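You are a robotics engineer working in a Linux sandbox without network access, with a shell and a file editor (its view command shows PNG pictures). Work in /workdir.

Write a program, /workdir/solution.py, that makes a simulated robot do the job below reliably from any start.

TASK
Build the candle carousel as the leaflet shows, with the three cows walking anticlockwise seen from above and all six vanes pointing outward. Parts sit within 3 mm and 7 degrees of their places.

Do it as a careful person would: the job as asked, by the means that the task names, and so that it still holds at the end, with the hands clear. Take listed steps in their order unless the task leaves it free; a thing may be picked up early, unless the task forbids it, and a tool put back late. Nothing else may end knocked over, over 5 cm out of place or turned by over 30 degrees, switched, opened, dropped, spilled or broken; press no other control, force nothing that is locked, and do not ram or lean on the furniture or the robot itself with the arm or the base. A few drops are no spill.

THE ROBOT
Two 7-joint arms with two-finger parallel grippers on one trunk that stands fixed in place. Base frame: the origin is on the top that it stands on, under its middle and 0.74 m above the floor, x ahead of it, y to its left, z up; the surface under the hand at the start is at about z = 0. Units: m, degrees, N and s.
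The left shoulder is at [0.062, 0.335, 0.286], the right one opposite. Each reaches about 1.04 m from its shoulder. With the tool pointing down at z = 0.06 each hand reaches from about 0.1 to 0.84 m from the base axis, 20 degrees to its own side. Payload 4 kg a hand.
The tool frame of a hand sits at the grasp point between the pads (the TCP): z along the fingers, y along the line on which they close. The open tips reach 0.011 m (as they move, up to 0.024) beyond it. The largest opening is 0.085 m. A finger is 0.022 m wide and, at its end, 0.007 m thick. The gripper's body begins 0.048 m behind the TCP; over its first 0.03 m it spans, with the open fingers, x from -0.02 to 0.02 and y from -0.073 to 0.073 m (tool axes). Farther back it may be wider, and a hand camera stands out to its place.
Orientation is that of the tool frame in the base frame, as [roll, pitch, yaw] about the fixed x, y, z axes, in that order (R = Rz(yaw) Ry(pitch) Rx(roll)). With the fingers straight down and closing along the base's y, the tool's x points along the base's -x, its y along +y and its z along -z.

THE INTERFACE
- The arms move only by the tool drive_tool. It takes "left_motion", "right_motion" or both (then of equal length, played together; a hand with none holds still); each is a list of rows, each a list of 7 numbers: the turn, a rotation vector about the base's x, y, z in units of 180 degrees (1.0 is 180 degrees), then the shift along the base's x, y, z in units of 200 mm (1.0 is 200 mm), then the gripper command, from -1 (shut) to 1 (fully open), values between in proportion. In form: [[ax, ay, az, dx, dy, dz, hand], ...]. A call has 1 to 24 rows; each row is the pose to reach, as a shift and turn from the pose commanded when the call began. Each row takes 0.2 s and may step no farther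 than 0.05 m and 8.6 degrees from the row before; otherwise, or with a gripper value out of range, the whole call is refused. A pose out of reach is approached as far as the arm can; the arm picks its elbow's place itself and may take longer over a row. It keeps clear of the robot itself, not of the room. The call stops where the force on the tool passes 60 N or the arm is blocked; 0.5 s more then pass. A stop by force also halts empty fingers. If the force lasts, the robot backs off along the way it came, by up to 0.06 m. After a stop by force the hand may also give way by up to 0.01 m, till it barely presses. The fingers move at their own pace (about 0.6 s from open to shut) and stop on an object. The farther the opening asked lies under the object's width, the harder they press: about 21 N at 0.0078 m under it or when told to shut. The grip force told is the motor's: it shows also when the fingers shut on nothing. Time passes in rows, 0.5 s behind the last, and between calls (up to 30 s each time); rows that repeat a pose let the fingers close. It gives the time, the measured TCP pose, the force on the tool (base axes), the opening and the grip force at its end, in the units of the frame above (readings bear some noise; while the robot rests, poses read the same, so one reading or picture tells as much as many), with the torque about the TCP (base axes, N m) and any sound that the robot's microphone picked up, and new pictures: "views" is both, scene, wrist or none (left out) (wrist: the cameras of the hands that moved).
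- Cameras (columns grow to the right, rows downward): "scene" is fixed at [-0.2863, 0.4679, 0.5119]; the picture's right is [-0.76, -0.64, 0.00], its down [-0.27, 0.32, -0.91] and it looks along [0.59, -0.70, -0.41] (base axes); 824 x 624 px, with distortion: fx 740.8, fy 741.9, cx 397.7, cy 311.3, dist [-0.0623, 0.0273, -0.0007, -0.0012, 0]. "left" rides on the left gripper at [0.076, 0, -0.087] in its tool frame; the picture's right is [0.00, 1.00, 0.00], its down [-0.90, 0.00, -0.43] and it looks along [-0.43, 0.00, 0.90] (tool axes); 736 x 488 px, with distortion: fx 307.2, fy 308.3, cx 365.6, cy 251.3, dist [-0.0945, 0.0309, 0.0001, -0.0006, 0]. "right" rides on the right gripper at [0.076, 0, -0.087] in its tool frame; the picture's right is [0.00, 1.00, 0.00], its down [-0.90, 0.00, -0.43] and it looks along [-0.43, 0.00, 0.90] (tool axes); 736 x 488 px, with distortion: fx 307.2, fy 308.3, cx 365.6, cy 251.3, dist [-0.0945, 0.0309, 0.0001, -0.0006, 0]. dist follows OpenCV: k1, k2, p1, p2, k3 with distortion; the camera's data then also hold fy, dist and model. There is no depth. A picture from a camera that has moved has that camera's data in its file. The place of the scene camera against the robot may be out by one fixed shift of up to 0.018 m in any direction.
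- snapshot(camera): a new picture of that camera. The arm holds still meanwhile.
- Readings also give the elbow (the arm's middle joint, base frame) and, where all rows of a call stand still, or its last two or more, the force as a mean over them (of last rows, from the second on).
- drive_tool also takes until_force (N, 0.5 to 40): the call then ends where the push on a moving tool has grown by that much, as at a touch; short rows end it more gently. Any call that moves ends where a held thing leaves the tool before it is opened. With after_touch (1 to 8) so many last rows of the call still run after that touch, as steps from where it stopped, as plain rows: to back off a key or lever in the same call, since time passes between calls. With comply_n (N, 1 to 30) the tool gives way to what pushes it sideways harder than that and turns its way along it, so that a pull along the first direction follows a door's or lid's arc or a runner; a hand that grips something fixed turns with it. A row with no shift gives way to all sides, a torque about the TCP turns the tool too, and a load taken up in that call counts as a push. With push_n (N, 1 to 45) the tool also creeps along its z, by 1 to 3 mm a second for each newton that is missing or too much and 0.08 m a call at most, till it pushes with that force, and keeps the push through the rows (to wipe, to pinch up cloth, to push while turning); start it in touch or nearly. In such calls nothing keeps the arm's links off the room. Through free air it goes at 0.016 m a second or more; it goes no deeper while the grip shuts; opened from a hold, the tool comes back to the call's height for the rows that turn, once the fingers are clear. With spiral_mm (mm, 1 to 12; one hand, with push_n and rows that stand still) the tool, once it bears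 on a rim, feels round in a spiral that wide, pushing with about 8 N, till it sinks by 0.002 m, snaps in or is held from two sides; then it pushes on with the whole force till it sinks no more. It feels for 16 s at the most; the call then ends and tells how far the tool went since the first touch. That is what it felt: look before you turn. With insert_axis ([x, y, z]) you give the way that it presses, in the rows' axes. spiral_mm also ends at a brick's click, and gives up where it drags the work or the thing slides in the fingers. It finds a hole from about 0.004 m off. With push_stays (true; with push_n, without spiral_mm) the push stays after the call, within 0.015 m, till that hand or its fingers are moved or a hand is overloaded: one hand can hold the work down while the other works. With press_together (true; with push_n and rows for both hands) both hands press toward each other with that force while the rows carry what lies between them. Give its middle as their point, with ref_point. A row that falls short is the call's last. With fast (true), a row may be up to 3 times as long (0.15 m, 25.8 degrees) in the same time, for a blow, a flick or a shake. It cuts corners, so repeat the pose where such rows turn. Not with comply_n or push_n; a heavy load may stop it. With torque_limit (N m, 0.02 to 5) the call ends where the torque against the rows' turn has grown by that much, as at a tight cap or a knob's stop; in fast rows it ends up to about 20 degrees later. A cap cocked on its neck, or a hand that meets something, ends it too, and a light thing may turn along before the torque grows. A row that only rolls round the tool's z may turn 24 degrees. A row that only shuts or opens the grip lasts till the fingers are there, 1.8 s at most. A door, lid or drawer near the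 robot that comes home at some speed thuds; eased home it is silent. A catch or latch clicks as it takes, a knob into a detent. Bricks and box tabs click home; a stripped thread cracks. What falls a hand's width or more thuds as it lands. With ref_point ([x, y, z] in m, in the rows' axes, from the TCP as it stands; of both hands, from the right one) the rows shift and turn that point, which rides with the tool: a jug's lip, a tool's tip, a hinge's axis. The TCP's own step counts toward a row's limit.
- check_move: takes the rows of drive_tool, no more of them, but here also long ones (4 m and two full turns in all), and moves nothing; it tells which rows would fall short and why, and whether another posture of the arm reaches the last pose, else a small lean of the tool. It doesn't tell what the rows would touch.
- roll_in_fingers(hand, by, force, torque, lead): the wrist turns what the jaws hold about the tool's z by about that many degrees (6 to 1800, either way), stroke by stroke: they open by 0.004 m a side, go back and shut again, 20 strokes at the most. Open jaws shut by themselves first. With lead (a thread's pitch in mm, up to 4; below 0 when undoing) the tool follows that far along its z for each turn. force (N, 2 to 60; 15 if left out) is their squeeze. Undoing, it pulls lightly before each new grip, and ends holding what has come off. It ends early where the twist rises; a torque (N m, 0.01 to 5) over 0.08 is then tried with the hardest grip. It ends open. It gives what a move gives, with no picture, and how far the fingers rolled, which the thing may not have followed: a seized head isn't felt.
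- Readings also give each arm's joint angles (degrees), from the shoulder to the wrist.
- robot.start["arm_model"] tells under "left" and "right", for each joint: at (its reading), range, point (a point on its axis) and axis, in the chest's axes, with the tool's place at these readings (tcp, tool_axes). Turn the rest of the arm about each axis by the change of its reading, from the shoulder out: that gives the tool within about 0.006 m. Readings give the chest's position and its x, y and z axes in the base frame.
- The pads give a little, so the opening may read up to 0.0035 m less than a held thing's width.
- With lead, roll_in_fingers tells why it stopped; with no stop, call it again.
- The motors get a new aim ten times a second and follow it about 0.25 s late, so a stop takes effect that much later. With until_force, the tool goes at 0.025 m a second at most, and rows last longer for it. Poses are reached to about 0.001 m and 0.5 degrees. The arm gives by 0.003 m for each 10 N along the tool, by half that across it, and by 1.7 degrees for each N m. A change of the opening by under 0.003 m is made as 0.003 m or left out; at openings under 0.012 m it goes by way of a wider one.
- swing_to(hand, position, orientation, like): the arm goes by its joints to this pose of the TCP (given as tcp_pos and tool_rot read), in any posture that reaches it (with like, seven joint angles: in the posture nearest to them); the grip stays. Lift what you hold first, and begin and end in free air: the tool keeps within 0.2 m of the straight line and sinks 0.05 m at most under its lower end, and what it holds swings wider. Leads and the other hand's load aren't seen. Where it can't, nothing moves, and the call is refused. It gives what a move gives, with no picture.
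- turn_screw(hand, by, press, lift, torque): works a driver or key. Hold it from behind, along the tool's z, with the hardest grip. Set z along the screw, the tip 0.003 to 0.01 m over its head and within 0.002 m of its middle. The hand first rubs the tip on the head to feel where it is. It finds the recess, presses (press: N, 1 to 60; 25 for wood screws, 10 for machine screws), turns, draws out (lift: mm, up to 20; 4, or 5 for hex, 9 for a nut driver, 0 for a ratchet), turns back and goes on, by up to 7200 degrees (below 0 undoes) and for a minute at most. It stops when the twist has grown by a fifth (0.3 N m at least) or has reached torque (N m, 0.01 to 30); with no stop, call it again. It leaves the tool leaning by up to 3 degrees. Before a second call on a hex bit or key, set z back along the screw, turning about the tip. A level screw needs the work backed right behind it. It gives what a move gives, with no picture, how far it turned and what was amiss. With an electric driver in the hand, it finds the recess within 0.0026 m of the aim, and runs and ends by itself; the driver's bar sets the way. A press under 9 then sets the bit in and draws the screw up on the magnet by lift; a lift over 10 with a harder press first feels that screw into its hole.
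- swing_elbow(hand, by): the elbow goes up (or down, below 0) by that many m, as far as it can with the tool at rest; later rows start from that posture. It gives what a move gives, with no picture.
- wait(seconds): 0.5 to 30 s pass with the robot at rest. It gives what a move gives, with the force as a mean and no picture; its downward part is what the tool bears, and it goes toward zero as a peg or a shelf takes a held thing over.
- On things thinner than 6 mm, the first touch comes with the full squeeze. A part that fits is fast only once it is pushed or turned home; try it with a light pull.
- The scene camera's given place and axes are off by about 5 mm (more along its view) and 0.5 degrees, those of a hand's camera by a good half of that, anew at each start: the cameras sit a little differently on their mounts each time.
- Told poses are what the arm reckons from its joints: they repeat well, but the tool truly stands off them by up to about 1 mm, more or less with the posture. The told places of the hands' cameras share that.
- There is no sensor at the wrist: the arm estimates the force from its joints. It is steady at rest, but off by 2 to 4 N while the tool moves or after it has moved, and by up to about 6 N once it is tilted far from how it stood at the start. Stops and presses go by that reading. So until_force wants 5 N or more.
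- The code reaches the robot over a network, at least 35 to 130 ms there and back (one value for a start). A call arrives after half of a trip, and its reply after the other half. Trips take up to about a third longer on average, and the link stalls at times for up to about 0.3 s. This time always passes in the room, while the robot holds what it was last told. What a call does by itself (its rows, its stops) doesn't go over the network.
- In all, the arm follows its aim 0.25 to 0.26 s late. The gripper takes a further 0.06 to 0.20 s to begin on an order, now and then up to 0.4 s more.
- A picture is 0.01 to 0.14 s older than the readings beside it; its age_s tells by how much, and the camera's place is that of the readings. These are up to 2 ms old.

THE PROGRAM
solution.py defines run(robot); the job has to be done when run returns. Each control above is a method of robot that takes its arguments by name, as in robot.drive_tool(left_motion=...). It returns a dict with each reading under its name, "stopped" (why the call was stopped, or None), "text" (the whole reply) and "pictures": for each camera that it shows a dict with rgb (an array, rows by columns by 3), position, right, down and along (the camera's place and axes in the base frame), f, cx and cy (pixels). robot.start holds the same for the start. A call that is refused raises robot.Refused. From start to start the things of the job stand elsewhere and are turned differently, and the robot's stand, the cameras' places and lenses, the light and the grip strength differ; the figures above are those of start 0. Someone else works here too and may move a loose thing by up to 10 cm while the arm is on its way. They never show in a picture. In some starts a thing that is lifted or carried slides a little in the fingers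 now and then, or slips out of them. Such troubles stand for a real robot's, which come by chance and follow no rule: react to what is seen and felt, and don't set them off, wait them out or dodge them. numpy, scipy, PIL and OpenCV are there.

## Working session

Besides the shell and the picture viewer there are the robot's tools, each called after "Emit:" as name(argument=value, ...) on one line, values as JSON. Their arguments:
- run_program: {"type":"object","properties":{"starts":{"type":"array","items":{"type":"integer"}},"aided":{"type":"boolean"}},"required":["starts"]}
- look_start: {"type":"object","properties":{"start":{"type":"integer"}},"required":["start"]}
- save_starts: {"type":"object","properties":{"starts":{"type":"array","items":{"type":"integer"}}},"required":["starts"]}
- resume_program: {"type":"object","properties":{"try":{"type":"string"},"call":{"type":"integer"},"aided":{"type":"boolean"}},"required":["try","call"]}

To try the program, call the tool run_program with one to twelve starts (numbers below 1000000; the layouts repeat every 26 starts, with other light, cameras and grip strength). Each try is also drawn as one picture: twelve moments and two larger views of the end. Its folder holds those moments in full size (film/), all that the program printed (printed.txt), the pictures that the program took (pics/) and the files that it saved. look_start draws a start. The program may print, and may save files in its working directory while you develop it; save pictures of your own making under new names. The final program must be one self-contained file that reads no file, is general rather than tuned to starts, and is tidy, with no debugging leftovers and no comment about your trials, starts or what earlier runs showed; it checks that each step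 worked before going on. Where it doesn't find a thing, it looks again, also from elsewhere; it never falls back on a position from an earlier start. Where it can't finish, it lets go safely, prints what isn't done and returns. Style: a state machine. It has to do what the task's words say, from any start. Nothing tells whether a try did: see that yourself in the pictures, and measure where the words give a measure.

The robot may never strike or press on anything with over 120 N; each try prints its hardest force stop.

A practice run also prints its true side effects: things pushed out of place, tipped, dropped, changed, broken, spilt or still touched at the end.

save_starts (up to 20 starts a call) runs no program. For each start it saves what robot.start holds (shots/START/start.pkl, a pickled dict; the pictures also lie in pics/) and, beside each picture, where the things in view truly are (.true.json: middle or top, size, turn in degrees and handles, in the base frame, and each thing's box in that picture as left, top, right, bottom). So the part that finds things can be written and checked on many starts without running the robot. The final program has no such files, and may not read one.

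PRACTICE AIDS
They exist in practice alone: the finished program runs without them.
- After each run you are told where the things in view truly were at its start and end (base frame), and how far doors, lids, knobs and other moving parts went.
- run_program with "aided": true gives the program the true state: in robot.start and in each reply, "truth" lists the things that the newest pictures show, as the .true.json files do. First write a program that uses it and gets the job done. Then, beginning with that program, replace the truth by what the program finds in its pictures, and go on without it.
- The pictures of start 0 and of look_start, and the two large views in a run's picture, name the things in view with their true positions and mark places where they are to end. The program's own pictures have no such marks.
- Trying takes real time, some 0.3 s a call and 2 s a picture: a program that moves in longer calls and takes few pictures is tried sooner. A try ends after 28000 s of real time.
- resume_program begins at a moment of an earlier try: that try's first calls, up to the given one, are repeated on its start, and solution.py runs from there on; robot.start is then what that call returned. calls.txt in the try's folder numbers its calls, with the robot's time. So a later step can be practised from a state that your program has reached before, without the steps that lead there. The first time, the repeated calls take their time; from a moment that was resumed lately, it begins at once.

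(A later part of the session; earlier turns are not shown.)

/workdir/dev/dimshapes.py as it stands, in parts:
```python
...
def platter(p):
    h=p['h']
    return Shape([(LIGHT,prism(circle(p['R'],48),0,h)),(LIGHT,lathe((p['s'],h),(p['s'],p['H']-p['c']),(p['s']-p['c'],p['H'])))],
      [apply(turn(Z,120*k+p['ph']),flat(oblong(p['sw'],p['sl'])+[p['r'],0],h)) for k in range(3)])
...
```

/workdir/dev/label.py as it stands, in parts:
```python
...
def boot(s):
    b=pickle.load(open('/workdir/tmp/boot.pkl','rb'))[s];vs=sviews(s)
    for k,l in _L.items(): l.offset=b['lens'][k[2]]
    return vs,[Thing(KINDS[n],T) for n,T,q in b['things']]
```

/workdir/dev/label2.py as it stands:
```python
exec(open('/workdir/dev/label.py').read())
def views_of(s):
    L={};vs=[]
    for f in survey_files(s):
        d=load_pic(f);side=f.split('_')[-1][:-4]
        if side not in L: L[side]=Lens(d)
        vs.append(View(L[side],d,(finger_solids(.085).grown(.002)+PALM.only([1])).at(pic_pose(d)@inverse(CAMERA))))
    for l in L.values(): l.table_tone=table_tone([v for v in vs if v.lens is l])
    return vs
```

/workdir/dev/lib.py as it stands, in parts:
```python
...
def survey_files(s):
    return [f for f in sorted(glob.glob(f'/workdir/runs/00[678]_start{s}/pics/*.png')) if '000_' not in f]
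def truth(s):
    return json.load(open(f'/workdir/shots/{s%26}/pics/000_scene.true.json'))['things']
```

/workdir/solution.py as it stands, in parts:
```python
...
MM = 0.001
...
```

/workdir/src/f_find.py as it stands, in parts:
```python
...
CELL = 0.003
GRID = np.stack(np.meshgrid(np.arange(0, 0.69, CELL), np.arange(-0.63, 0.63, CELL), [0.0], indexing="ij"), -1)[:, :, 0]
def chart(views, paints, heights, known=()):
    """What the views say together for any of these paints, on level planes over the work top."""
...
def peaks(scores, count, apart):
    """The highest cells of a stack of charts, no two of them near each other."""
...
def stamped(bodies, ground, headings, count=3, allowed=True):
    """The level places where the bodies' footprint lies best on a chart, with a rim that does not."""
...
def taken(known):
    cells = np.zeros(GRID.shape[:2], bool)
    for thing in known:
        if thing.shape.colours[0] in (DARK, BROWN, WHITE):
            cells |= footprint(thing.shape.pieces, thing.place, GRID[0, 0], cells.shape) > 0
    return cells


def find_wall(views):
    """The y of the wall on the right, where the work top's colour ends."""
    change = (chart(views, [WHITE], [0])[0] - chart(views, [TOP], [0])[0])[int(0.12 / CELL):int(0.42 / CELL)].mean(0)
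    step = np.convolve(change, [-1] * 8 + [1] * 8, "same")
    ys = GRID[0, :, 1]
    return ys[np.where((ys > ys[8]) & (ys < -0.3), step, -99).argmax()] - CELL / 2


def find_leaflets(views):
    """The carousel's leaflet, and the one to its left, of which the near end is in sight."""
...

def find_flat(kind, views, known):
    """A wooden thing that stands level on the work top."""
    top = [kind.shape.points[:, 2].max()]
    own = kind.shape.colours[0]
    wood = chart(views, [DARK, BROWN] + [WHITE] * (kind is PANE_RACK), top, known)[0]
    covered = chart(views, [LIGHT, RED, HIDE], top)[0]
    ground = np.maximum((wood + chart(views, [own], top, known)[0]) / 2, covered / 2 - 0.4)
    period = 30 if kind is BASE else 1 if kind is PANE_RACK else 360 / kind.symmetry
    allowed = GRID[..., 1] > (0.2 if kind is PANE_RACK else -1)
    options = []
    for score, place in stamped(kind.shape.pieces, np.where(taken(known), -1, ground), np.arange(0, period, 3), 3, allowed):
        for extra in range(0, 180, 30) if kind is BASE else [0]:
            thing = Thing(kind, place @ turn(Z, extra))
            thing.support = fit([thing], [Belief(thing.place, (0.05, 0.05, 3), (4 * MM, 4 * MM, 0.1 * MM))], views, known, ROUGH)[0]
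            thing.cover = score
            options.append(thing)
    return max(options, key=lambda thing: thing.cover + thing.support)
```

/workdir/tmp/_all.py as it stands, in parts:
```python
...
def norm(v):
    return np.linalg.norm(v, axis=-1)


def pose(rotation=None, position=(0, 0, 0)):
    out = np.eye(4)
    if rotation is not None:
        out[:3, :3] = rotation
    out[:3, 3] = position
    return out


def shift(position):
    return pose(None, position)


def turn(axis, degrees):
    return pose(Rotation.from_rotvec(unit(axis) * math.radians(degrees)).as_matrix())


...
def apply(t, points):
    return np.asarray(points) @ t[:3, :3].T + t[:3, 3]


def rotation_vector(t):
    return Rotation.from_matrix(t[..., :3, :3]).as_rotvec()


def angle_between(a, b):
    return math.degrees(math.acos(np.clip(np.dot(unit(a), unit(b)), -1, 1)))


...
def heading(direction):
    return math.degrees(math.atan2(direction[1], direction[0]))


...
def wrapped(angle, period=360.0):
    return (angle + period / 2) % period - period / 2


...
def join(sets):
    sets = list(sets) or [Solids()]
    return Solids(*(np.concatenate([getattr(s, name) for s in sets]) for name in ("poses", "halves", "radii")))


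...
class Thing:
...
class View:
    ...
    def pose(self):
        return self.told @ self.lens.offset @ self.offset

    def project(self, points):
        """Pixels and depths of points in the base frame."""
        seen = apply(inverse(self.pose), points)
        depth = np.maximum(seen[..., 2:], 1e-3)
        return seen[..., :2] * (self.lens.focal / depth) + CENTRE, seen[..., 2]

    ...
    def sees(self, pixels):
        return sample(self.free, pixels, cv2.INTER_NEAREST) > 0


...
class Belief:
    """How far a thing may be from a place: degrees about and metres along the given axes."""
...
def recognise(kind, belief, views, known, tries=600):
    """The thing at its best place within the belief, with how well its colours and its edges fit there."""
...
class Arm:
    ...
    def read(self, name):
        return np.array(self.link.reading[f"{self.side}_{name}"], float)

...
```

View /workdir/tmp/m.png

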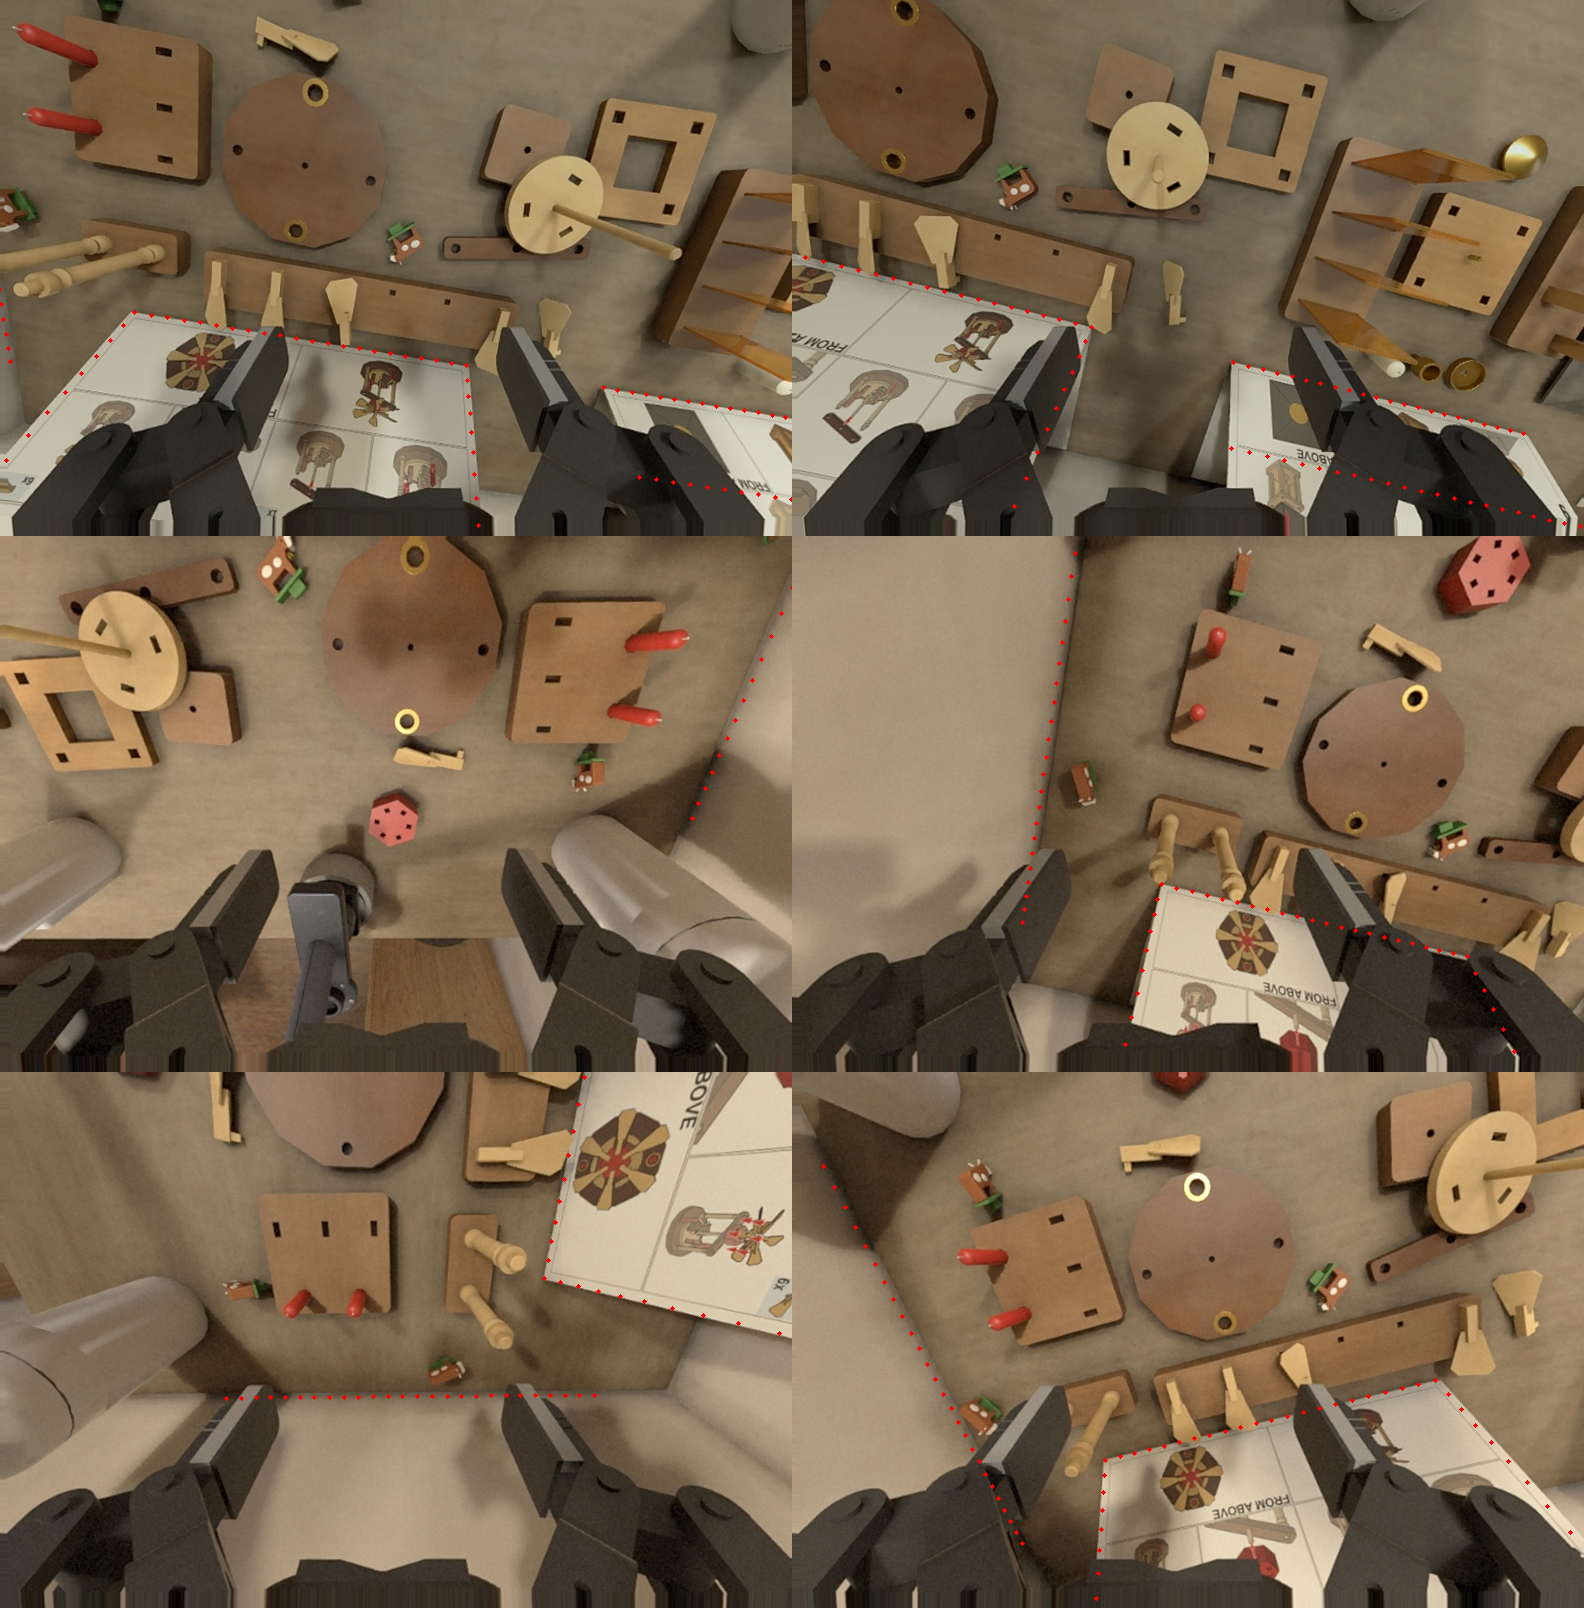

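```bash
cd /workdir && export OPENBLAS_NUM_THREADS=1
python3 - <<'E'
p='src/f_find.py'; s=open(p).read()
s=s.replace('''step, -99).argmax()] - CELL / 2''','''step, -99).argmax()] + 7 * MM''')
s=s.replace('''"""The y of the wall on the right, where the work top's colour ends."""''','''"""The y of the wall on the right: a little before the work top's colour ends, as the wall's foot is shaded."""''')
old=s[s.index('def find_flat'):]
s=s.replace(old,'''def find_flat(kind, views, known):
    """A wooden thing that stands level on the work top."""
    top = [kind.shape.points[:, 2].max()]
    if kind is PANE_RACK:
        ground, allowed = -chart(views, [TOP], [0.01])[0], np.abs(GRID[..., 1] - 0.34) < 0.11
    else:
        own = [BROWN, LIGHT] if kind is FRAME else kind.shape.colours[:1]
        wood = (chart(views, own + [DARK, BROWN], top, known)[0] + chart(views, own, top, known)[0]) / 2
        ground, allowed = np.maximum(wood, chart(views, [LIGHT, RED, HIDE], top)[0] / 2 - 0.4), True
    period = 30 if kind is BASE else 1 if kind is PANE_RACK else 360 / kind.symmetry
    options = []
    for score, place in stamped(kind.shape.pieces, np.where(taken(known), -1, ground), np.arange(0, period, 3), 3, allowed):
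        for extra in range(0, 180, 30) if kind is BASE else [0]:
            thing = Thing(kind, place @ turn(Z, extra))
            thing.support = fit([thing], [standing(thing.place, 3, 4 * MM)], views, known, ROUGH)[0]
            thing.cover = score
            options.append(thing)
    return max(options, key=lambda thing: thing.cover + thing.support)


def standing(place, degrees, metres):
    """The belief in a thing that can only slide and turn on what it stands on."""
    return Belief(place, (0.05, 0.05, degrees), (metres, metres, 0.1 * MM))


def seeds(kind, views, known, heights, count):
    """Points where unexplained paint of this kind is thickest."""
    paints = [HIDE, GREEN] if kind is COW else kind.shape.colours[:1]
    size = min(0.25 * kind.shape.radius, 0.005) if kind is not PLATTER else 0.02
    volume = ndimage.gaussian_filter(chart(views, paints, heights, known), (0, size / CELL, size / CELL))
    volume[:, taken(thing for thing in known if thing.kind is LEAFLET)] = -1
    volume[:, GRID[..., 1] > min([thing.place[1, 3] - 0.04 for thing in known if thing.kind is PANE_RACK] + [1])] = -1
    return [(score, point + heights[k] * Z) for score, k, point in peaks(volume, count, 0.03)]


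def find_upright(kind, views, known):
    """A pillar or candle that stands in a tray."""
    length = kind.shape.points[:, 2].max()
    heights = TRAY_TOP * MM + length * np.array([0.15, 0.4, 0.65, 0.9])
    column = ndimage.gaussian_filter(chart(views, kind.shape.colours[:1], heights, known).min(0), 1)
    _, _, point = next(peaks(column[None], 1, 0))
    return recognise(kind, Belief(shift(point + TRAY_TOP * MM * Z), (0.7, 0.7, 0.01), (3 * MM, 3 * MM, 0.3 * MM)), views, known, 100)


def find_platter(views, known):
    _, point = seeds(PLATTER, views, known, [0.02, 0.03, 0.04], 1)[0]
    return recognise(PLATTER, Belief(shift(point * [1, 1, 0] + 0.022 * Z), (13, 13, 0.01), 6 * MM), views, known, 1500)


def anyhow(kind, point, metres):
    """The belief in a thing that lies in any way with its middle near a point."""
    return Belief(shift(point - kind.shape.middle), 120, metres, shift(point))


def nearest_views(views, point, count):
    """The views that see a point best, from sides as different as can be."""
    views = [view for view in views if view.sees(view.project(point[None])[0])[0] and view.project(point)[1] > 0.05]
    return sorted(views, key=lambda view: norm(view.pose[:3, 3] - point))[:count]
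''')
open(p,'w').write(s)
E
cat > tmp/t.py <<'E'
exec(open('/workdir/dev/label2.py').read())
B=pickle.load(open('/workdir/tmp/boot.pkl','rb'))
def cmp(th,s):
    c=[t for t in truth(s) if t['name'].split()[-1]==th.kind.name]
    m=apply(th.place,{'platter':(0,0,.063),'pillar':(0,0,.0575),'candle':(0,0,.021)}.get(th.kind.name,th.shape.middle))
    if not c: return f'{th.kind.name[:3]}(-)'
    t=min(c,key=lambda t:norm(np.array(t['centre'])-m));per=360/th.kind.symmetry if th.kind.symmetry else .01
    return f"{th.kind.name[:3]}({norm(np.array(t['centre'])-m)*1000:.1f} t{angle_between(th.place[:3,2],Z)-t['tilt']:.0f} y{wrapped(heading(th.place[:3,0])-t['yaw'],per):.0f} c{th.cover:.2f} s{th.support:.2f})"
for s in map(int,sys.argv[1:]):
    vs=views_of(s);t=time.time();o=f'{s}'
    for v,f in zip(vs,survey_files(s)): v.lens.offset=B[s]['lens'][f.split('_')[-1][:-4]]
    kn=find_leaflets(vs)
    def add(th):
        global o,t
        kn.append(th);o+=' '+cmp(th,s)+f'{time.time()-t:.1f}s';t=time.time()
    for k in (BASE,RACK,PANE_RACK,CANDLE_TRAY,PILLAR_TRAY): add(find_flat(k,vs,kn))
    add(find_platter(vs,kn))
    for k in (PILLAR,PILLAR,CANDLE,CANDLE): add(find_upright(k,vs,kn))
    for k in (CROSSBAR,FRAME,STAND): add(find_flat(k,vs,kn))
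    o+='\n  '
    for k,n in((HUB,1),(COW,3),(VANE,6)):
        for i in range(n):
            sc,p=seeds(k,vs,kn,[.006,.018,.03],1)[0]
            add(recognise(k,anyhow(k,p,.008 if k is not VANE else .012),nearest_views(vs,p,5),kn,3000))
    print(o,flush=True)
E
python3 tmp/t.py 0 4 & python3 tmp/t.py 11 6; wait
```

```text
11 bas(0.9 t0 y-0 c0.69 s0.85)4.1s van(-)1.2s pan(-)0.3s can(-)1.2s pil(-)1.1s pla(0.9 t0 y52 c0.86 s0.79)0.9s pil(0.2 t0 y0 c0.92 s0.75)0.6s pil(0.7 t0 y-0 c0.95 s0.75)0.5s can(0.9 t1 y0 c0.74 s0.64)0.5s can(0.6 t0 y-0 c0.77 s0.63)0.4s cro(0.9 t0 y-0 c0.55 s0.78)1.2s lan(-)1.0s pla(-)0.9s
   hub(0.4 t0 y0 c0.87 s0.88)0.7s cow(1.2 t1 y1 c0.45 s0.71)0.6s cow(1.3 t2 y-1 c0.58 s0.69)0.6s cow(0.6 t2 y-0 c0.60 s0.73)0.6s van(1.5 t1 y0 c0.95 s0.84)0.7s van(2.2 t1 y-1 c0.96 s0.88)0.6s van(1.2 t-1 y0 c0.84 s0.89)0.6s van(1.1 t-2 y-0 c0.81 s0.91)0.6s van(157.9 t28 y21 c0.92 s0.83)0.7s van(14.3 t-1 y-8 c0.52 s0.54)0.6s
0 bas(0.3 t0 y-0 c0.72 s0.89)4.1s van(-)1.2s pan(-)0.3s can(-)1.2s pil(-)1.1s pla(1.1 t0 y-15 c0.95 s0.74)0.8s pil(0.8 t0 y0 c0.95 s0.79)0.6s pil(0.4 t0 y-0 c0.90 s0.78)0.5s can(0.8 t0 y0 c0.79 s0.67)0.5s can(1.1 t0 y-0 c0.77 s0.88)0.5s cro(1.0 t0 y-0 c0.47 s0.84)1.2s lan(-)1.1s pla(-)0.9s
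   hub(1.2 t0 y-0 c0.90 s0.89)0.7s cow(1.0 t-0 y0 c0.78 s0.83)0.7s cow(0.5 t1 y-0 c0.62 s0.78)0.6s cow(0.7 t-0 y2 c0.71 s0.75)0.6s van(1.0 t0 y0 c0.98 s0.88)0.6s van(1.1 t2 y0 c0.88 s0.86)0.6s van(1.2 t0 y0 c0.93 s0.87)0.7s van(62.7 t0 y-0 c0.96 s0.82)0.7s van(0.6 t0 y-0 c0.94 s0.86)0.6s van(0.2 t-1 y-0 c0.97 s0.78)0.7s
6 bas(0.7 t0 y-0 c0.72 s0.85)3.5s van(-)1.2s pan(-)0.4s can(-)1.2s pil(-)1.1s pla(0.5 t0 y49 c0.93 s0.75)0.8s pil(0.7 t0 y0 c0.93 s0.74)0.5s pil(130.3 t1 y0 c0.21 s0.30)0.5s can(0.9 t0 y0 c0.78 s0.72)0.5s can(1.0 t1 y0 c0.75 s0.67)0.5s cro(0.6 t0 y0 c0.54 s0.80)1.2s lan(-)1.1s pla(-)1.0s
   hub(1.0 t0 y0 c0.90 s0.90)0.6s cow(0.9 t1 y-1 c0.53 s0.71)0.7s cow(1.2 t2 y0 c0.59 s0.70)0.6s cow(1.3 t2 y0 c0.64 s0.75)0.6s van(1.4 t-1 y0 c0.99 s0.86)0.6s van(0.6 t0 y-0 c0.97 s0.84)0.7s van(1.2 t0 y0 c0.98 s0.85)0.6s van(1.7 t-0 y0 c0.97 s0.84)0.7s van(0.9 t1 y-0 c0.99 s0.82)0.7s van(68.5 t-27 y-10 c0.82 s0.77)0.7s
4 bas(0.9 t0 y-0 c0.68 s0.83)3.7s van(-)1.2s pan(-)0.4s can(-)1.2s pil(-)1.1s pla(1.1 t-0 y-19 c0.93 s0.73)0.8s pil(1.0 t0 y0 c0.95 s0.77)0.5s pil(0.5 t0 y-0 c0.91 s0.81)0.6s can(0.9 t0 y0 c0.76 s0.78)0.5s can(0.7 t1 y0 c0.78 s0.74)0.5s cro(0.9 t0 y-1 c0.47 s0.71)1.2s lan(-)1.1s pla(-)0.9s
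   hub(0.7 t0 y-0 c0.90 s0.89)0.6s cow(0.5 t-1 y-0 c0.57 s0.81)0.6s cow(0.6 t1 y-1 c0.82 s0.83)0.7s cow(0.7 t2 y1 c0.62 s0.75)0.7s van(1.3 t-0 y-0 c0.98 s0.88)0.6s van(1.5 t1 y0 c0.96 s0.87)0.7s van(392.0 t47 y-25 c0.96 s0.87)0.6s van(0.8 t1 y0 c0.96 s0.87)0.7s van(1.4 t0 y-0 c0.95 s0.79)0.6s van(1.6 t0 y-0 c0.97 s0.78)0.7s
```

```bash
cd /workdir && export OPENBLAS_NUM_THREADS=1
python3 - <<'E'
p='src/f_find.py'; s=open(p).read()
old=s[s.index('def seeds('):]
s=s.replace(old,'''def anyhow(kind, point, metres):
    """The belief in a thing that lies in any way with its middle near a point."""
    return Belief(shift(point - kind.shape.middle), 120, metres, shift(point))


def nearest_views(views, point, count):
    views = [view for view in views if view.sees(view.project(point[None])[0])[0] and view.project(point)[1] > 0.05]
    return sorted(views, key=lambda view: norm(view.pose[:3, 3] - point))[:count]


def seeds(kind, views, known, heights, count, upright_only=False):
    """Points where unexplained paint of this kind is thickest."""
    size = 0.02 if kind is PLATTER else 0.004
    volume = chart(views, [HIDE, GREEN] if kind is COW else kind.shape.colours[:1], heights, known)
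    volume = ndimage.gaussian_filter(volume.mean(0, keepdims=True) if upright_only else volume, (0, size / CELL, size / CELL))
    volume[:, taken(thing for thing in known if thing.kind is LEAFLET)] = -1
    volume[:, GRID[..., 1] > min([thing.place[1, 3] - 0.04 for thing in known if thing.kind is PANE_RACK] + [1])] = -1
    return [point + heights[k] * Z for score, k, point in peaks(volume, count, 0.025) if score > -0.6]


def hunches(kind, views, known):
    """Beliefs to try for a loose part: first as it usually stands, then lying in any way, at last high up."""
    if kind in (PILLAR, CANDLE):
        heights = TRAY_TOP * MM + kind.shape.points[:, 2].max() * np.array([0.15, 0.4, 0.65, 0.9])
        for point in seeds(kind, views, known, heights, 3, True):
            yield Belief(shift((*point[:2], TRAY_TOP * MM)), (0.7, 0.7, 0.01), (3 * MM, 3 * MM, 0.3 * MM)), 100
    if kind is PLATTER:
        for point in seeds(kind, views, known, [0.02, 0.03, 0.04], 2):
            yield Belief(shift((*point[:2], 0.022)), (13, 13, 0.01), 6 * MM), 1500
            yield Belief(shift(point), 120, 10 * MM), 6000
        return
    for heights, count in (((0.006, 0.018, 0.03, 0.045), 4), (np.arange(0.06, 0.2, 0.015), 2)):
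        for point in seeds(kind, views, known, heights, count):
            yield anyhow(kind, point, 0.3 * kind.shape.radius), 3000


def convincing(thing):
    return thing is not None and thing.support > 0.5 and merit(thing) > 0


def merit(thing):
    return -9 if thing is None else thing.cover + thing.support - {COW: 1.0, CANDLE: 1.1, CROSSBAR: 1.1}.get(thing.kind, 1.3)


def find_loose(kind, views, known):
    """One more part of this kind, or None."""
    best = None
    for belief, tries in hunches(kind, views, known):
        thing = recognise(kind, belief, nearest_views(views, apply(belief.place, kind.shape.middle), 6), known, tries)
        best = max(best, thing, key=merit)
        if convincing(best):
            return best
    return best if merit(best) > -0.3 else None


def find_slots(platter, views, known):
    """Turn a platter about its spindle till its slots lie on those in the pictures."""
    options = [Thing(PLATTER, platter.place @ turn(Z, degrees)) for degrees in range(0, 120, 6)]
    best = max(options, key=lambda thing: fit([thing], [Belief(thing.place, (0.01, 0.01, 3), 0.01 * MM, thing.place)], views, known, FINE[:2])[0])
    platter.place = best.place
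    platter.support = fit([platter], [Belief(platter.place, 2, MM)], views, known)[0]


CALIBRATION = ((16, 7), (12, 5), (8, 4), (6, 3), (4, 2))


def calibrate(things, views, known, stages):
    """Fit things and cameras together, which tells how the cameras sit on the hands."""
    beliefs = [standing(thing.place, 3, 3 * MM) if thing.shape.colours[0] in (DARK, BROWN) else Belief(thing.place, 3, 2 * MM)
               for thing in things]
    others = [thing for thing in known if thing not in things and thing.kind is not LEAFLET]
    fit(things, beliefs, views, others, stages, loose_lenses=True)
    return fit(things, beliefs, views, others, FINE, True, True)
''')
s=s.replace('''            thing.cover = score
''','''            thing.cover = 1.5 * score
''')
open(p,'w').write(s)
E
cat > dev/t_find.py <<'E'
exec(open('/workdir/dev/label2.py').read())
def cmp(th,s):
    c=[t for t in truth(s) if t['name'].split()[-1]==th.kind.name]
    m=apply(th.place,{'platter':(0,0,.063),'pillar':(0,0,.0575),'candle':(0,0,.021)}.get(th.kind.name,th.shape.middle))
    if not c: return (f'{th.kind.name[:5]}(c{th.cover:.2f} s{th.support:.2f})' if th.support<.6 else '')
    t=min(c,key=lambda t:norm(np.array(t['centre'])-m));per=360/th.kind.symmetry if th.kind.symmetry else .01
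    d=norm(np.array(t['centre'])-m)*1000;ti=angle_between(th.place[:3,2],Z)-t['tilt'];y=wrapped(heading(th.place[:3,0])-t['yaw'],per)
    if d<2.5 and abs(ti)<4 and abs(y)<4 and merit(th)>.12: return ''
    if d>30 and th.kind is VANE and merit(th)>.12: return '.'
    return f"{th.kind.name[:3]}({d:.1f} t{ti:.0f} y{y:.0f} c{th.cover:.2f} s{th.support:.2f})"
def stock(vs):
    kn=find_leaflets(vs)
    first=[find_flat(BASE,vs,kn)];first.append(find_flat(RACK,vs,kn+first))
    calibrate(first,vs,first,CALIBRATION)
    kn=find_leaflets(vs)
    for k in (BASE,RACK,PANE_RACK,CANDLE_TRAY,PILLAR_TRAY): kn.append(find_flat(k,vs,kn))
    for k,n in((PLATTER,1),(PILLAR,2),(CANDLE,2),(CROSSBAR,1),(FRAME,1),(STAND,1),(HUB,1),(COW,3),(VANE,6)):
        for i in range(n):
            th=find_flat(k,vs,kn) if k in (CROSSBAR,FRAME,STAND) else find_loose(k,vs,kn)
            if th is None: print('  none',k.name);continue
            if k is PLATTER: find_slots(th,nearest_views(vs,th.middle,4),kn)
            kn.append(th)
    for i,th in enumerate(kn):
        if th.kind in (COW,VANE) and merit(th)<.3:
            o=kn[:i]+kn[i+1:];kn[i]=max(th,recognise(th.kind,anyhow(th.kind,th.middle,.008),nearest_views(vs,th.middle,6),o,6000),key=merit)
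    good=[t for t in kn[2:] if t.support>.6];calibrate(good,vs,kn,FINE[:1])
    return kn
if __name__=='__main__':
  for s in map(int,sys.argv[1:]):
    vs=views_of(s);t=time.time();kn=stock(vs);w=find_wall(vs)
    print(s,f'{time.time()-t:.0f}s pane {kn[4].place[1,3]-w:.3f}',' '.join(filter(None,[cmp(t,s) for t in kn[2:]])),flush=True)
    pickle.dump(dict(wall=w,things=[(t.kind.name,t.place) for t in kn],lens=[vs[0].lens.offset,vs[-1].lens.offset]),open(f'/workdir/tmp/stock{s}.pkl','wb'))
E
python3 dev/t_find.py $(seq 0 12) > tmp/o1 2>&1 & python3 dev/t_find.py $(seq 13 25) > tmp/o2 2>&1; wait; cat tmp/o1 tmp/o2
```

```text
0 30s pane 0.831 pla(0.9 t0 y30 c0.96 s0.91) lante(c0.66 s0.56) .
1 23s pane 0.830 pla(1.1 t0 y31 c0.92 s0.86) . van(0.8 t-1 y-1 c0.57 s0.84)
2 23s pane 0.830 pla(0.9 t0 y30 c0.95 s0.87) lante(c0.64 s0.55) cow(2.7 t9 y-1 c0.66 s0.64) .
3 23s pane 0.829 pla(1.5 t0 y30 c0.94 s0.85) lante(c0.74 s0.47) . van(1.9 t0 y-0 c0.65 s0.74)
4 22s pane 0.834 pla(0.9 t-0 y29 c0.94 s0.89) .
5 23s pane 0.830 pla(1.0 t0 y30 c0.94 s0.88) cow(1.5 t2 y-2 c0.46 s0.63) .
  none pillar
6 25s pane 0.831 pla(0.6 t0 y30 c0.93 s0.88) lante(c0.45 s0.57) .
7 24s pane 0.828 pla(1.6 t-0 y31 c0.93 s0.85) lante(c0.64 s0.55) .
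8 24s pane 0.828 pla(6.7 t-5 y28 c0.89 s0.63) .
9 25s pane 0.830 pla(11.8 t-1 y29 c0.91 s0.55) can(2.7 t1 y0 c0.79 s0.65) cro(0.1 t0 y2 c0.41 s0.62) lante(c0.76 s0.48) hub(1.4 t180 y-0 c0.93 s0.69) cow(2.9 t7 y0 c0.31 s0.65) .
10 25s pane 0.829 pilla(c0.64 s0.53) pla(11.8 t-10 y30 c0.93 s0.48) lante(c0.74 s0.47) platt(c0.60 s0.40) cow(10.2 t46 y-25 c0.71 s0.59) cow(18.7 t130 y17 c0.58 s0.32) van(3.1 t8 y1 c0.94 s0.53) van(2.8 t1 y-0 c0.91 s0.61) van(4.5 t4 y1 c0.94 s0.59) van(3.8 t2 y1 c0.83 s0.55) .
11 24s pane 0.827 pilla(c0.79 s0.51) pla(0.9 t0 y30 c0.85 s0.91) can(2.8 t1 y0 c0.74 s0.61) can(2.7 t2 y-0 c0.77 s0.65) . van(1.4 t0 y-0 c0.59 s0.78)
12 24s pane 0.831 pla(1.4 t1 y31 c0.92 s0.85) lante(c0.73 s0.57) cow(4.3 t18 y0 c0.58 s0.59) van(5.9 t172 y0 c0.98 s0.65) .
13 29s pane 0.834 pla(1.2 t-1 y31 c0.93 s0.87) can(2.9 t0 y-0 c0.80 s0.72) lante(c0.82 s0.55) van(6.2 t173 y-1 c0.97 s0.74) .
14 24s pane 0.829 pla(1.4 t-0 y31 c0.95 s0.85) .
15 23s pane 0.827 pla(0.7 t-0 y31 c0.95 s0.89) lante(c0.70 s0.56) cow(1.5 t2 y1 c0.36 s0.75) van(5.2 t138 y2 c0.96 s0.70) .
16 23s pane 0.830 pla(0.6 t-0 y30 c0.94 s0.89) lante(c0.60 s0.58) cow(3.2 t6 y-2 c0.59 s0.63) .
17 23s pane 0.830 pla(1.4 t-0 y29 c0.98 s0.89) lante(c0.71 s0.54) .
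18 26s pane 0.827 pla(0.8 t-0 y29 c0.93 s0.86) lante(c0.73 s0.58) cow(1.6 t2 y1 c0.26 s0.73) . van(1.1 t0 y0 c0.72 s0.63)
19 21s pane 0.830 pla(1.5 t0 y32 c0.99 s0.88) lante(c0.63 s0.52) .
20 24s pane 0.830 pilla(c0.80 s0.53) pla(0.8 t0 y30 c0.92 s0.89) lante(c0.70 s0.58) .
21 21s pane 0.831 pla(0.9 t0 y30 c0.94 s0.87) lante(c0.82 s0.60) platt(c0.31 s0.40) .
22 23s pane 0.828 pla(1.3 t-0 y32 c0.91 s0.94) can(3.7 t1 y0 c0.76 s0.64) platt(c0.36 s0.54) .
23 27s pane 0.831 pla(2.2 t0 y31 c0.89 s0.48) pil(13.9 t2 y-0 c0.74 s0.61) lante(c0.58 s0.44) platt(c0.47 s0.50) hub(3.9 t0 y0 c0.83 s0.81) cow(2.4 t1 y-1 c0.39 s0.70) cow(33.6 t156 y-177 c0.53 s0.33) . van(1.9 t17 y0 c0.90 s0.53) van(2.3 t-0 y1 c0.69 s0.70)
24 24s pane 0.828 pla(0.9 t0 y30 c0.92 s0.85) lante(c0.75 s0.57)
25 24s pane 0.830 pla(0.9 t0 y30 c0.90 s0.92) .
```

```bash
cd /workdir && export OPENBLAS_NUM_THREADS=1
cat > tmp/t.py <<'E'
exec(open('/workdir/dev/lib.py').read())
B=pickle.load(open('/workdir/tmp/boot.pkl','rb'))
f=lambda T:np.r_[np.degrees(rotation_vector(T)),T[:3,3]*1000].round(1).tolist()
for s in (0,1,6,8,9,10,11,12,13,15,22,23):
    d=pickle.load(open(f'/workdir/tmp/stock{s}.pkl','rb'))
    print(s,f(B[s]['lens']['left']),f(d['lens'][0]),'|',f(B[s]['lens']['right']),f(d['lens'][1]))
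E
python3 tmp/t.py
```

```text
0 [0.1, -0.0, -0.2, 2.1, -3.4, -2.4] [0.1, 0.0, -0.3, 2.0, -3.3, -2.3] | [-0.2, -0.2, 0.4, 3.3, 2.4, 6.4] [-0.2, -0.2, 0.3, 3.3, 2.5, 6.1]
1 [-0.5, -0.0, -0.2, -1.3, -1.5, -0.8] [-0.4, -0.0, -0.1, -1.5, -1.1, -0.8] | [0.3, 0.3, -0.0, 2.2, -1.5, -0.4] [0.3, 0.3, -0.0, 2.0, -1.3, -0.9]
6 [-0.0, -0.1, -0.0, 0.0, -1.3, 1.6] [0.0, -0.1, -0.0, 0.2, -0.8, 1.6] | [0.0, -0.2, 0.3, -1.4, -0.4, 2.3] [0.0, -0.2, 0.2, -1.4, -0.1, 2.0]
8 [-0.0, 0.1, -0.0, -1.1, 0.3, -2.3] [-0.0, 0.1, -0.1, -1.1, 0.2, -2.2] | [-0.1, -0.0, -0.2, -0.6, -0.3, 6.5] [-0.1, -0.0, -0.2, -0.7, -0.2, 6.5]
9 [-0.3, -0.1, 0.2, -1.7, -0.9, 1.4] [-0.3, -0.1, 0.1, -1.7, -1.2, 1.0] | [-0.0, 0.2, -0.1, 1.5, -0.5, -2.0] [-0.0, 0.3, -0.3, 1.4, -0.3, -2.3]
10 [-0.2, -0.2, -0.3, 5.1, 3.6, 6.4] [-0.3, -0.2, -0.1, 4.8, 1.5, 6.8] | [0.1, -0.1, -0.2, -1.6, 4.3, 2.4] [0.3, -0.2, -0.2, -0.7, 5.2, 2.5]
11 [-0.2, 0.2, -0.0, -0.1, -4.0, -0.8] [-0.2, 0.2, -0.0, -0.1, -3.7, -0.6] | [0.1, 0.1, 0.1, 0.8, -0.3, 0.5] [0.0, 0.1, 0.1, 0.9, -0.3, 0.4]
12 [0.2, -0.1, -0.1, 0.2, 3.0, -3.8] [0.2, -0.0, -0.1, 0.2, 3.2, -3.5] | [-0.1, 0.1, 0.3, -2.4, 1.5, -3.5] [-0.1, 0.1, 0.2, -2.6, 1.5, -3.5]
13 [0.1, -0.2, -0.1, 0.7, -2.4, 0.8] [0.1, -0.2, -0.1, 0.7, -2.2, 0.7] | [-0.2, 0.1, 0.1, -1.1, 1.2, -2.6] [-0.2, 0.1, 0.2, -1.1, 1.1, -2.8]
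15 [0.1, -0.1, 0.1, 3.6, 0.7, -4.9] [0.1, -0.1, 0.1, 3.6, 0.9, -4.8] | [-0.0, 0.0, 0.1, -0.4, 2.0, 2.2] [-0.0, 0.1, 0.1, -0.5, 2.2, 2.2]
22 [0.2, 0.5, 0.1, 1.8, 1.4, 1.8] [0.2, 0.5, 0.1, 1.8, 1.4, 1.7] | [-0.2, 0.1, -0.1, -1.4, -0.9, -7.7] [-0.1, 0.1, -0.1, -1.4, -0.5, -8.3]
23 [-0.1, -0.1, -0.1, 1.0, 2.2, 2.6] [-0.0, 0.1, -0.5, 1.4, 0.5, 1.6] | [-0.1, 0.1, 0.2, 4.6, -1.9, 2.9] [-0.1, 0.3, -0.2, 4.4, -1.7, 2.8]
```

```bash
cd /workdir && export OPENBLAS_NUM_THREADS=1
cat > tmp/t.py <<'E'
__name__='x';exec(open('/workdir/dev/t_find.py').read())
B=pickle.load(open('/workdir/tmp/boot.pkl','rb'))
f=lambda T:np.r_[np.degrees(rotation_vector(T)),T[:3,3]*1000].round(1).tolist()
for s in map(int,sys.argv[1:]):
    print(s,'boot',f(B[s]['lens']['left']),f(B[s]['lens']['right']),[t['yaw'] for t in truth(s)][:1])
    for ks in ((BASE,RACK),(BASE,RACK,CANDLE_TRAY,CROSSBAR)):
        vs=views_of(s);first=[]
        for k in ks: first.append(find_flat(k,vs,first))
        print('  ',[round(t.support,2) for t in first],round(heading(first[0].place[:3,0])),end=' ')
        for rep in range(2):
            sh=calibrate(first,vs,first,CALIBRATION)
            print(np.round(sh,2),f(vs[0].lens.offset),f(vs[-1].lens.offset),end='\n      ')
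        print()
E
python3 tmp/t.py 9 10 > tmp/o1 & python3 tmp/t.py 23 >tmp/o2; wait; cat tmp/o1 tmp/o2
```

```text
9 boot [-0.3, -0.1, 0.2, -1.7, -0.9, 1.4] [-0.0, 0.2, -0.1, 1.5, -0.5, -2.0] [-90.0]
   [np.float64(0.42), np.float64(0.64)] 88 [0.78 0.86] [-0.4, 0.1, 0.1, -3.2, -1.7, -0.8] [-0.1, 0.3, -0.2, 1.1, -0.5, -2.2]
      [0.78 0.86] [-0.3, 0.2, 0.0, -3.2, -1.7, -0.9] [-0.1, 0.3, -0.2, 1.2, -0.4, -2.2]
      
   [np.float64(0.42), np.float64(0.64), np.float64(0.51), np.float64(0.4)] 88 [0.78 0.88 0.9  0.48] [-0.4, 0.0, 0.1, -2.6, -1.5, -0.1] [-0.0, 0.3, -0.2, 1.3, -0.3, -2.3]
      [0.84 0.89 0.93 0.46] [-0.4, -0.1, 0.2, -1.9, -1.5, 0.5] [-0.0, 0.3, -0.2, 1.3, -0.4, -2.2]
      
10 boot [-0.2, -0.2, -0.3, 5.1, 3.6, 6.4] [0.1, -0.1, -0.2, -1.6, 4.3, 2.4] [-88.0]
   [np.float64(0.45), np.float64(0.48)] 93 [0.74 0.61] [-0.3, -0.3, -0.1, 4.1, 1.0, 5.5] [0.8, -0.5, -0.4, 1.0, 8.1, 3.8]
      [0.82 0.92] [-0.2, -0.2, -0.4, 5.4, 4.0, 6.1] [0.1, -0.1, -0.1, -1.5, 3.9, 2.1]
      
   [np.float64(0.45), np.float64(0.48), np.float64(0.57), np.float64(0.44)] 93 [0.81 0.8  0.91 0.58] [-0.1, -0.2, -0.5, 5.3, 4.2, 5.9] [0.1, -0.2, -0.2, -1.3, 4.1, 2.0]
      [0.82 0.92 0.92 0.76] [-0.1, -0.2, -0.4, 5.2, 4.1, 6.1] [0.1, -0.1, -0.2, -1.5, 4.2, 2.0]
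      
23 boot [-0.1, -0.1, -0.1, 1.0, 2.2, 2.6] [-0.1, 0.1, 0.2, 4.6, -1.9, 2.9] [-90.0]
   [np.float64(0.34), np.float64(0.51)] 176 [0.52 0.9 ] [0.1, 0.1, -0.4, 1.6, 0.8, 1.9] [-0.2, 0.2, -0.1, 4.3, -2.0, 2.5]
      [0.54 0.9 ] [0.0, 0.2, -0.5, 1.2, 0.1, 1.4] [-0.2, 0.2, -0.1, 4.5, -2.0, 2.5]
      
   [np.float64(0.34), np.float64(0.51), np.float64(0.44), np.float64(0.57)] 176 [0.57 0.94 0.92 0.93] [-0.0, -0.1, -0.1, 0.9, 2.7, 2.4] [-0.1, 0.1, 0.2, 4.5, -1.4, 2.5]
      [0.58 0.94 0.92 0.92] [-0.0, -0.1, -0.1, 0.9, 2.7, 2.3] [-0.1, 0.1, 0.2, 4.5, -1.5, 2.4]
      
```

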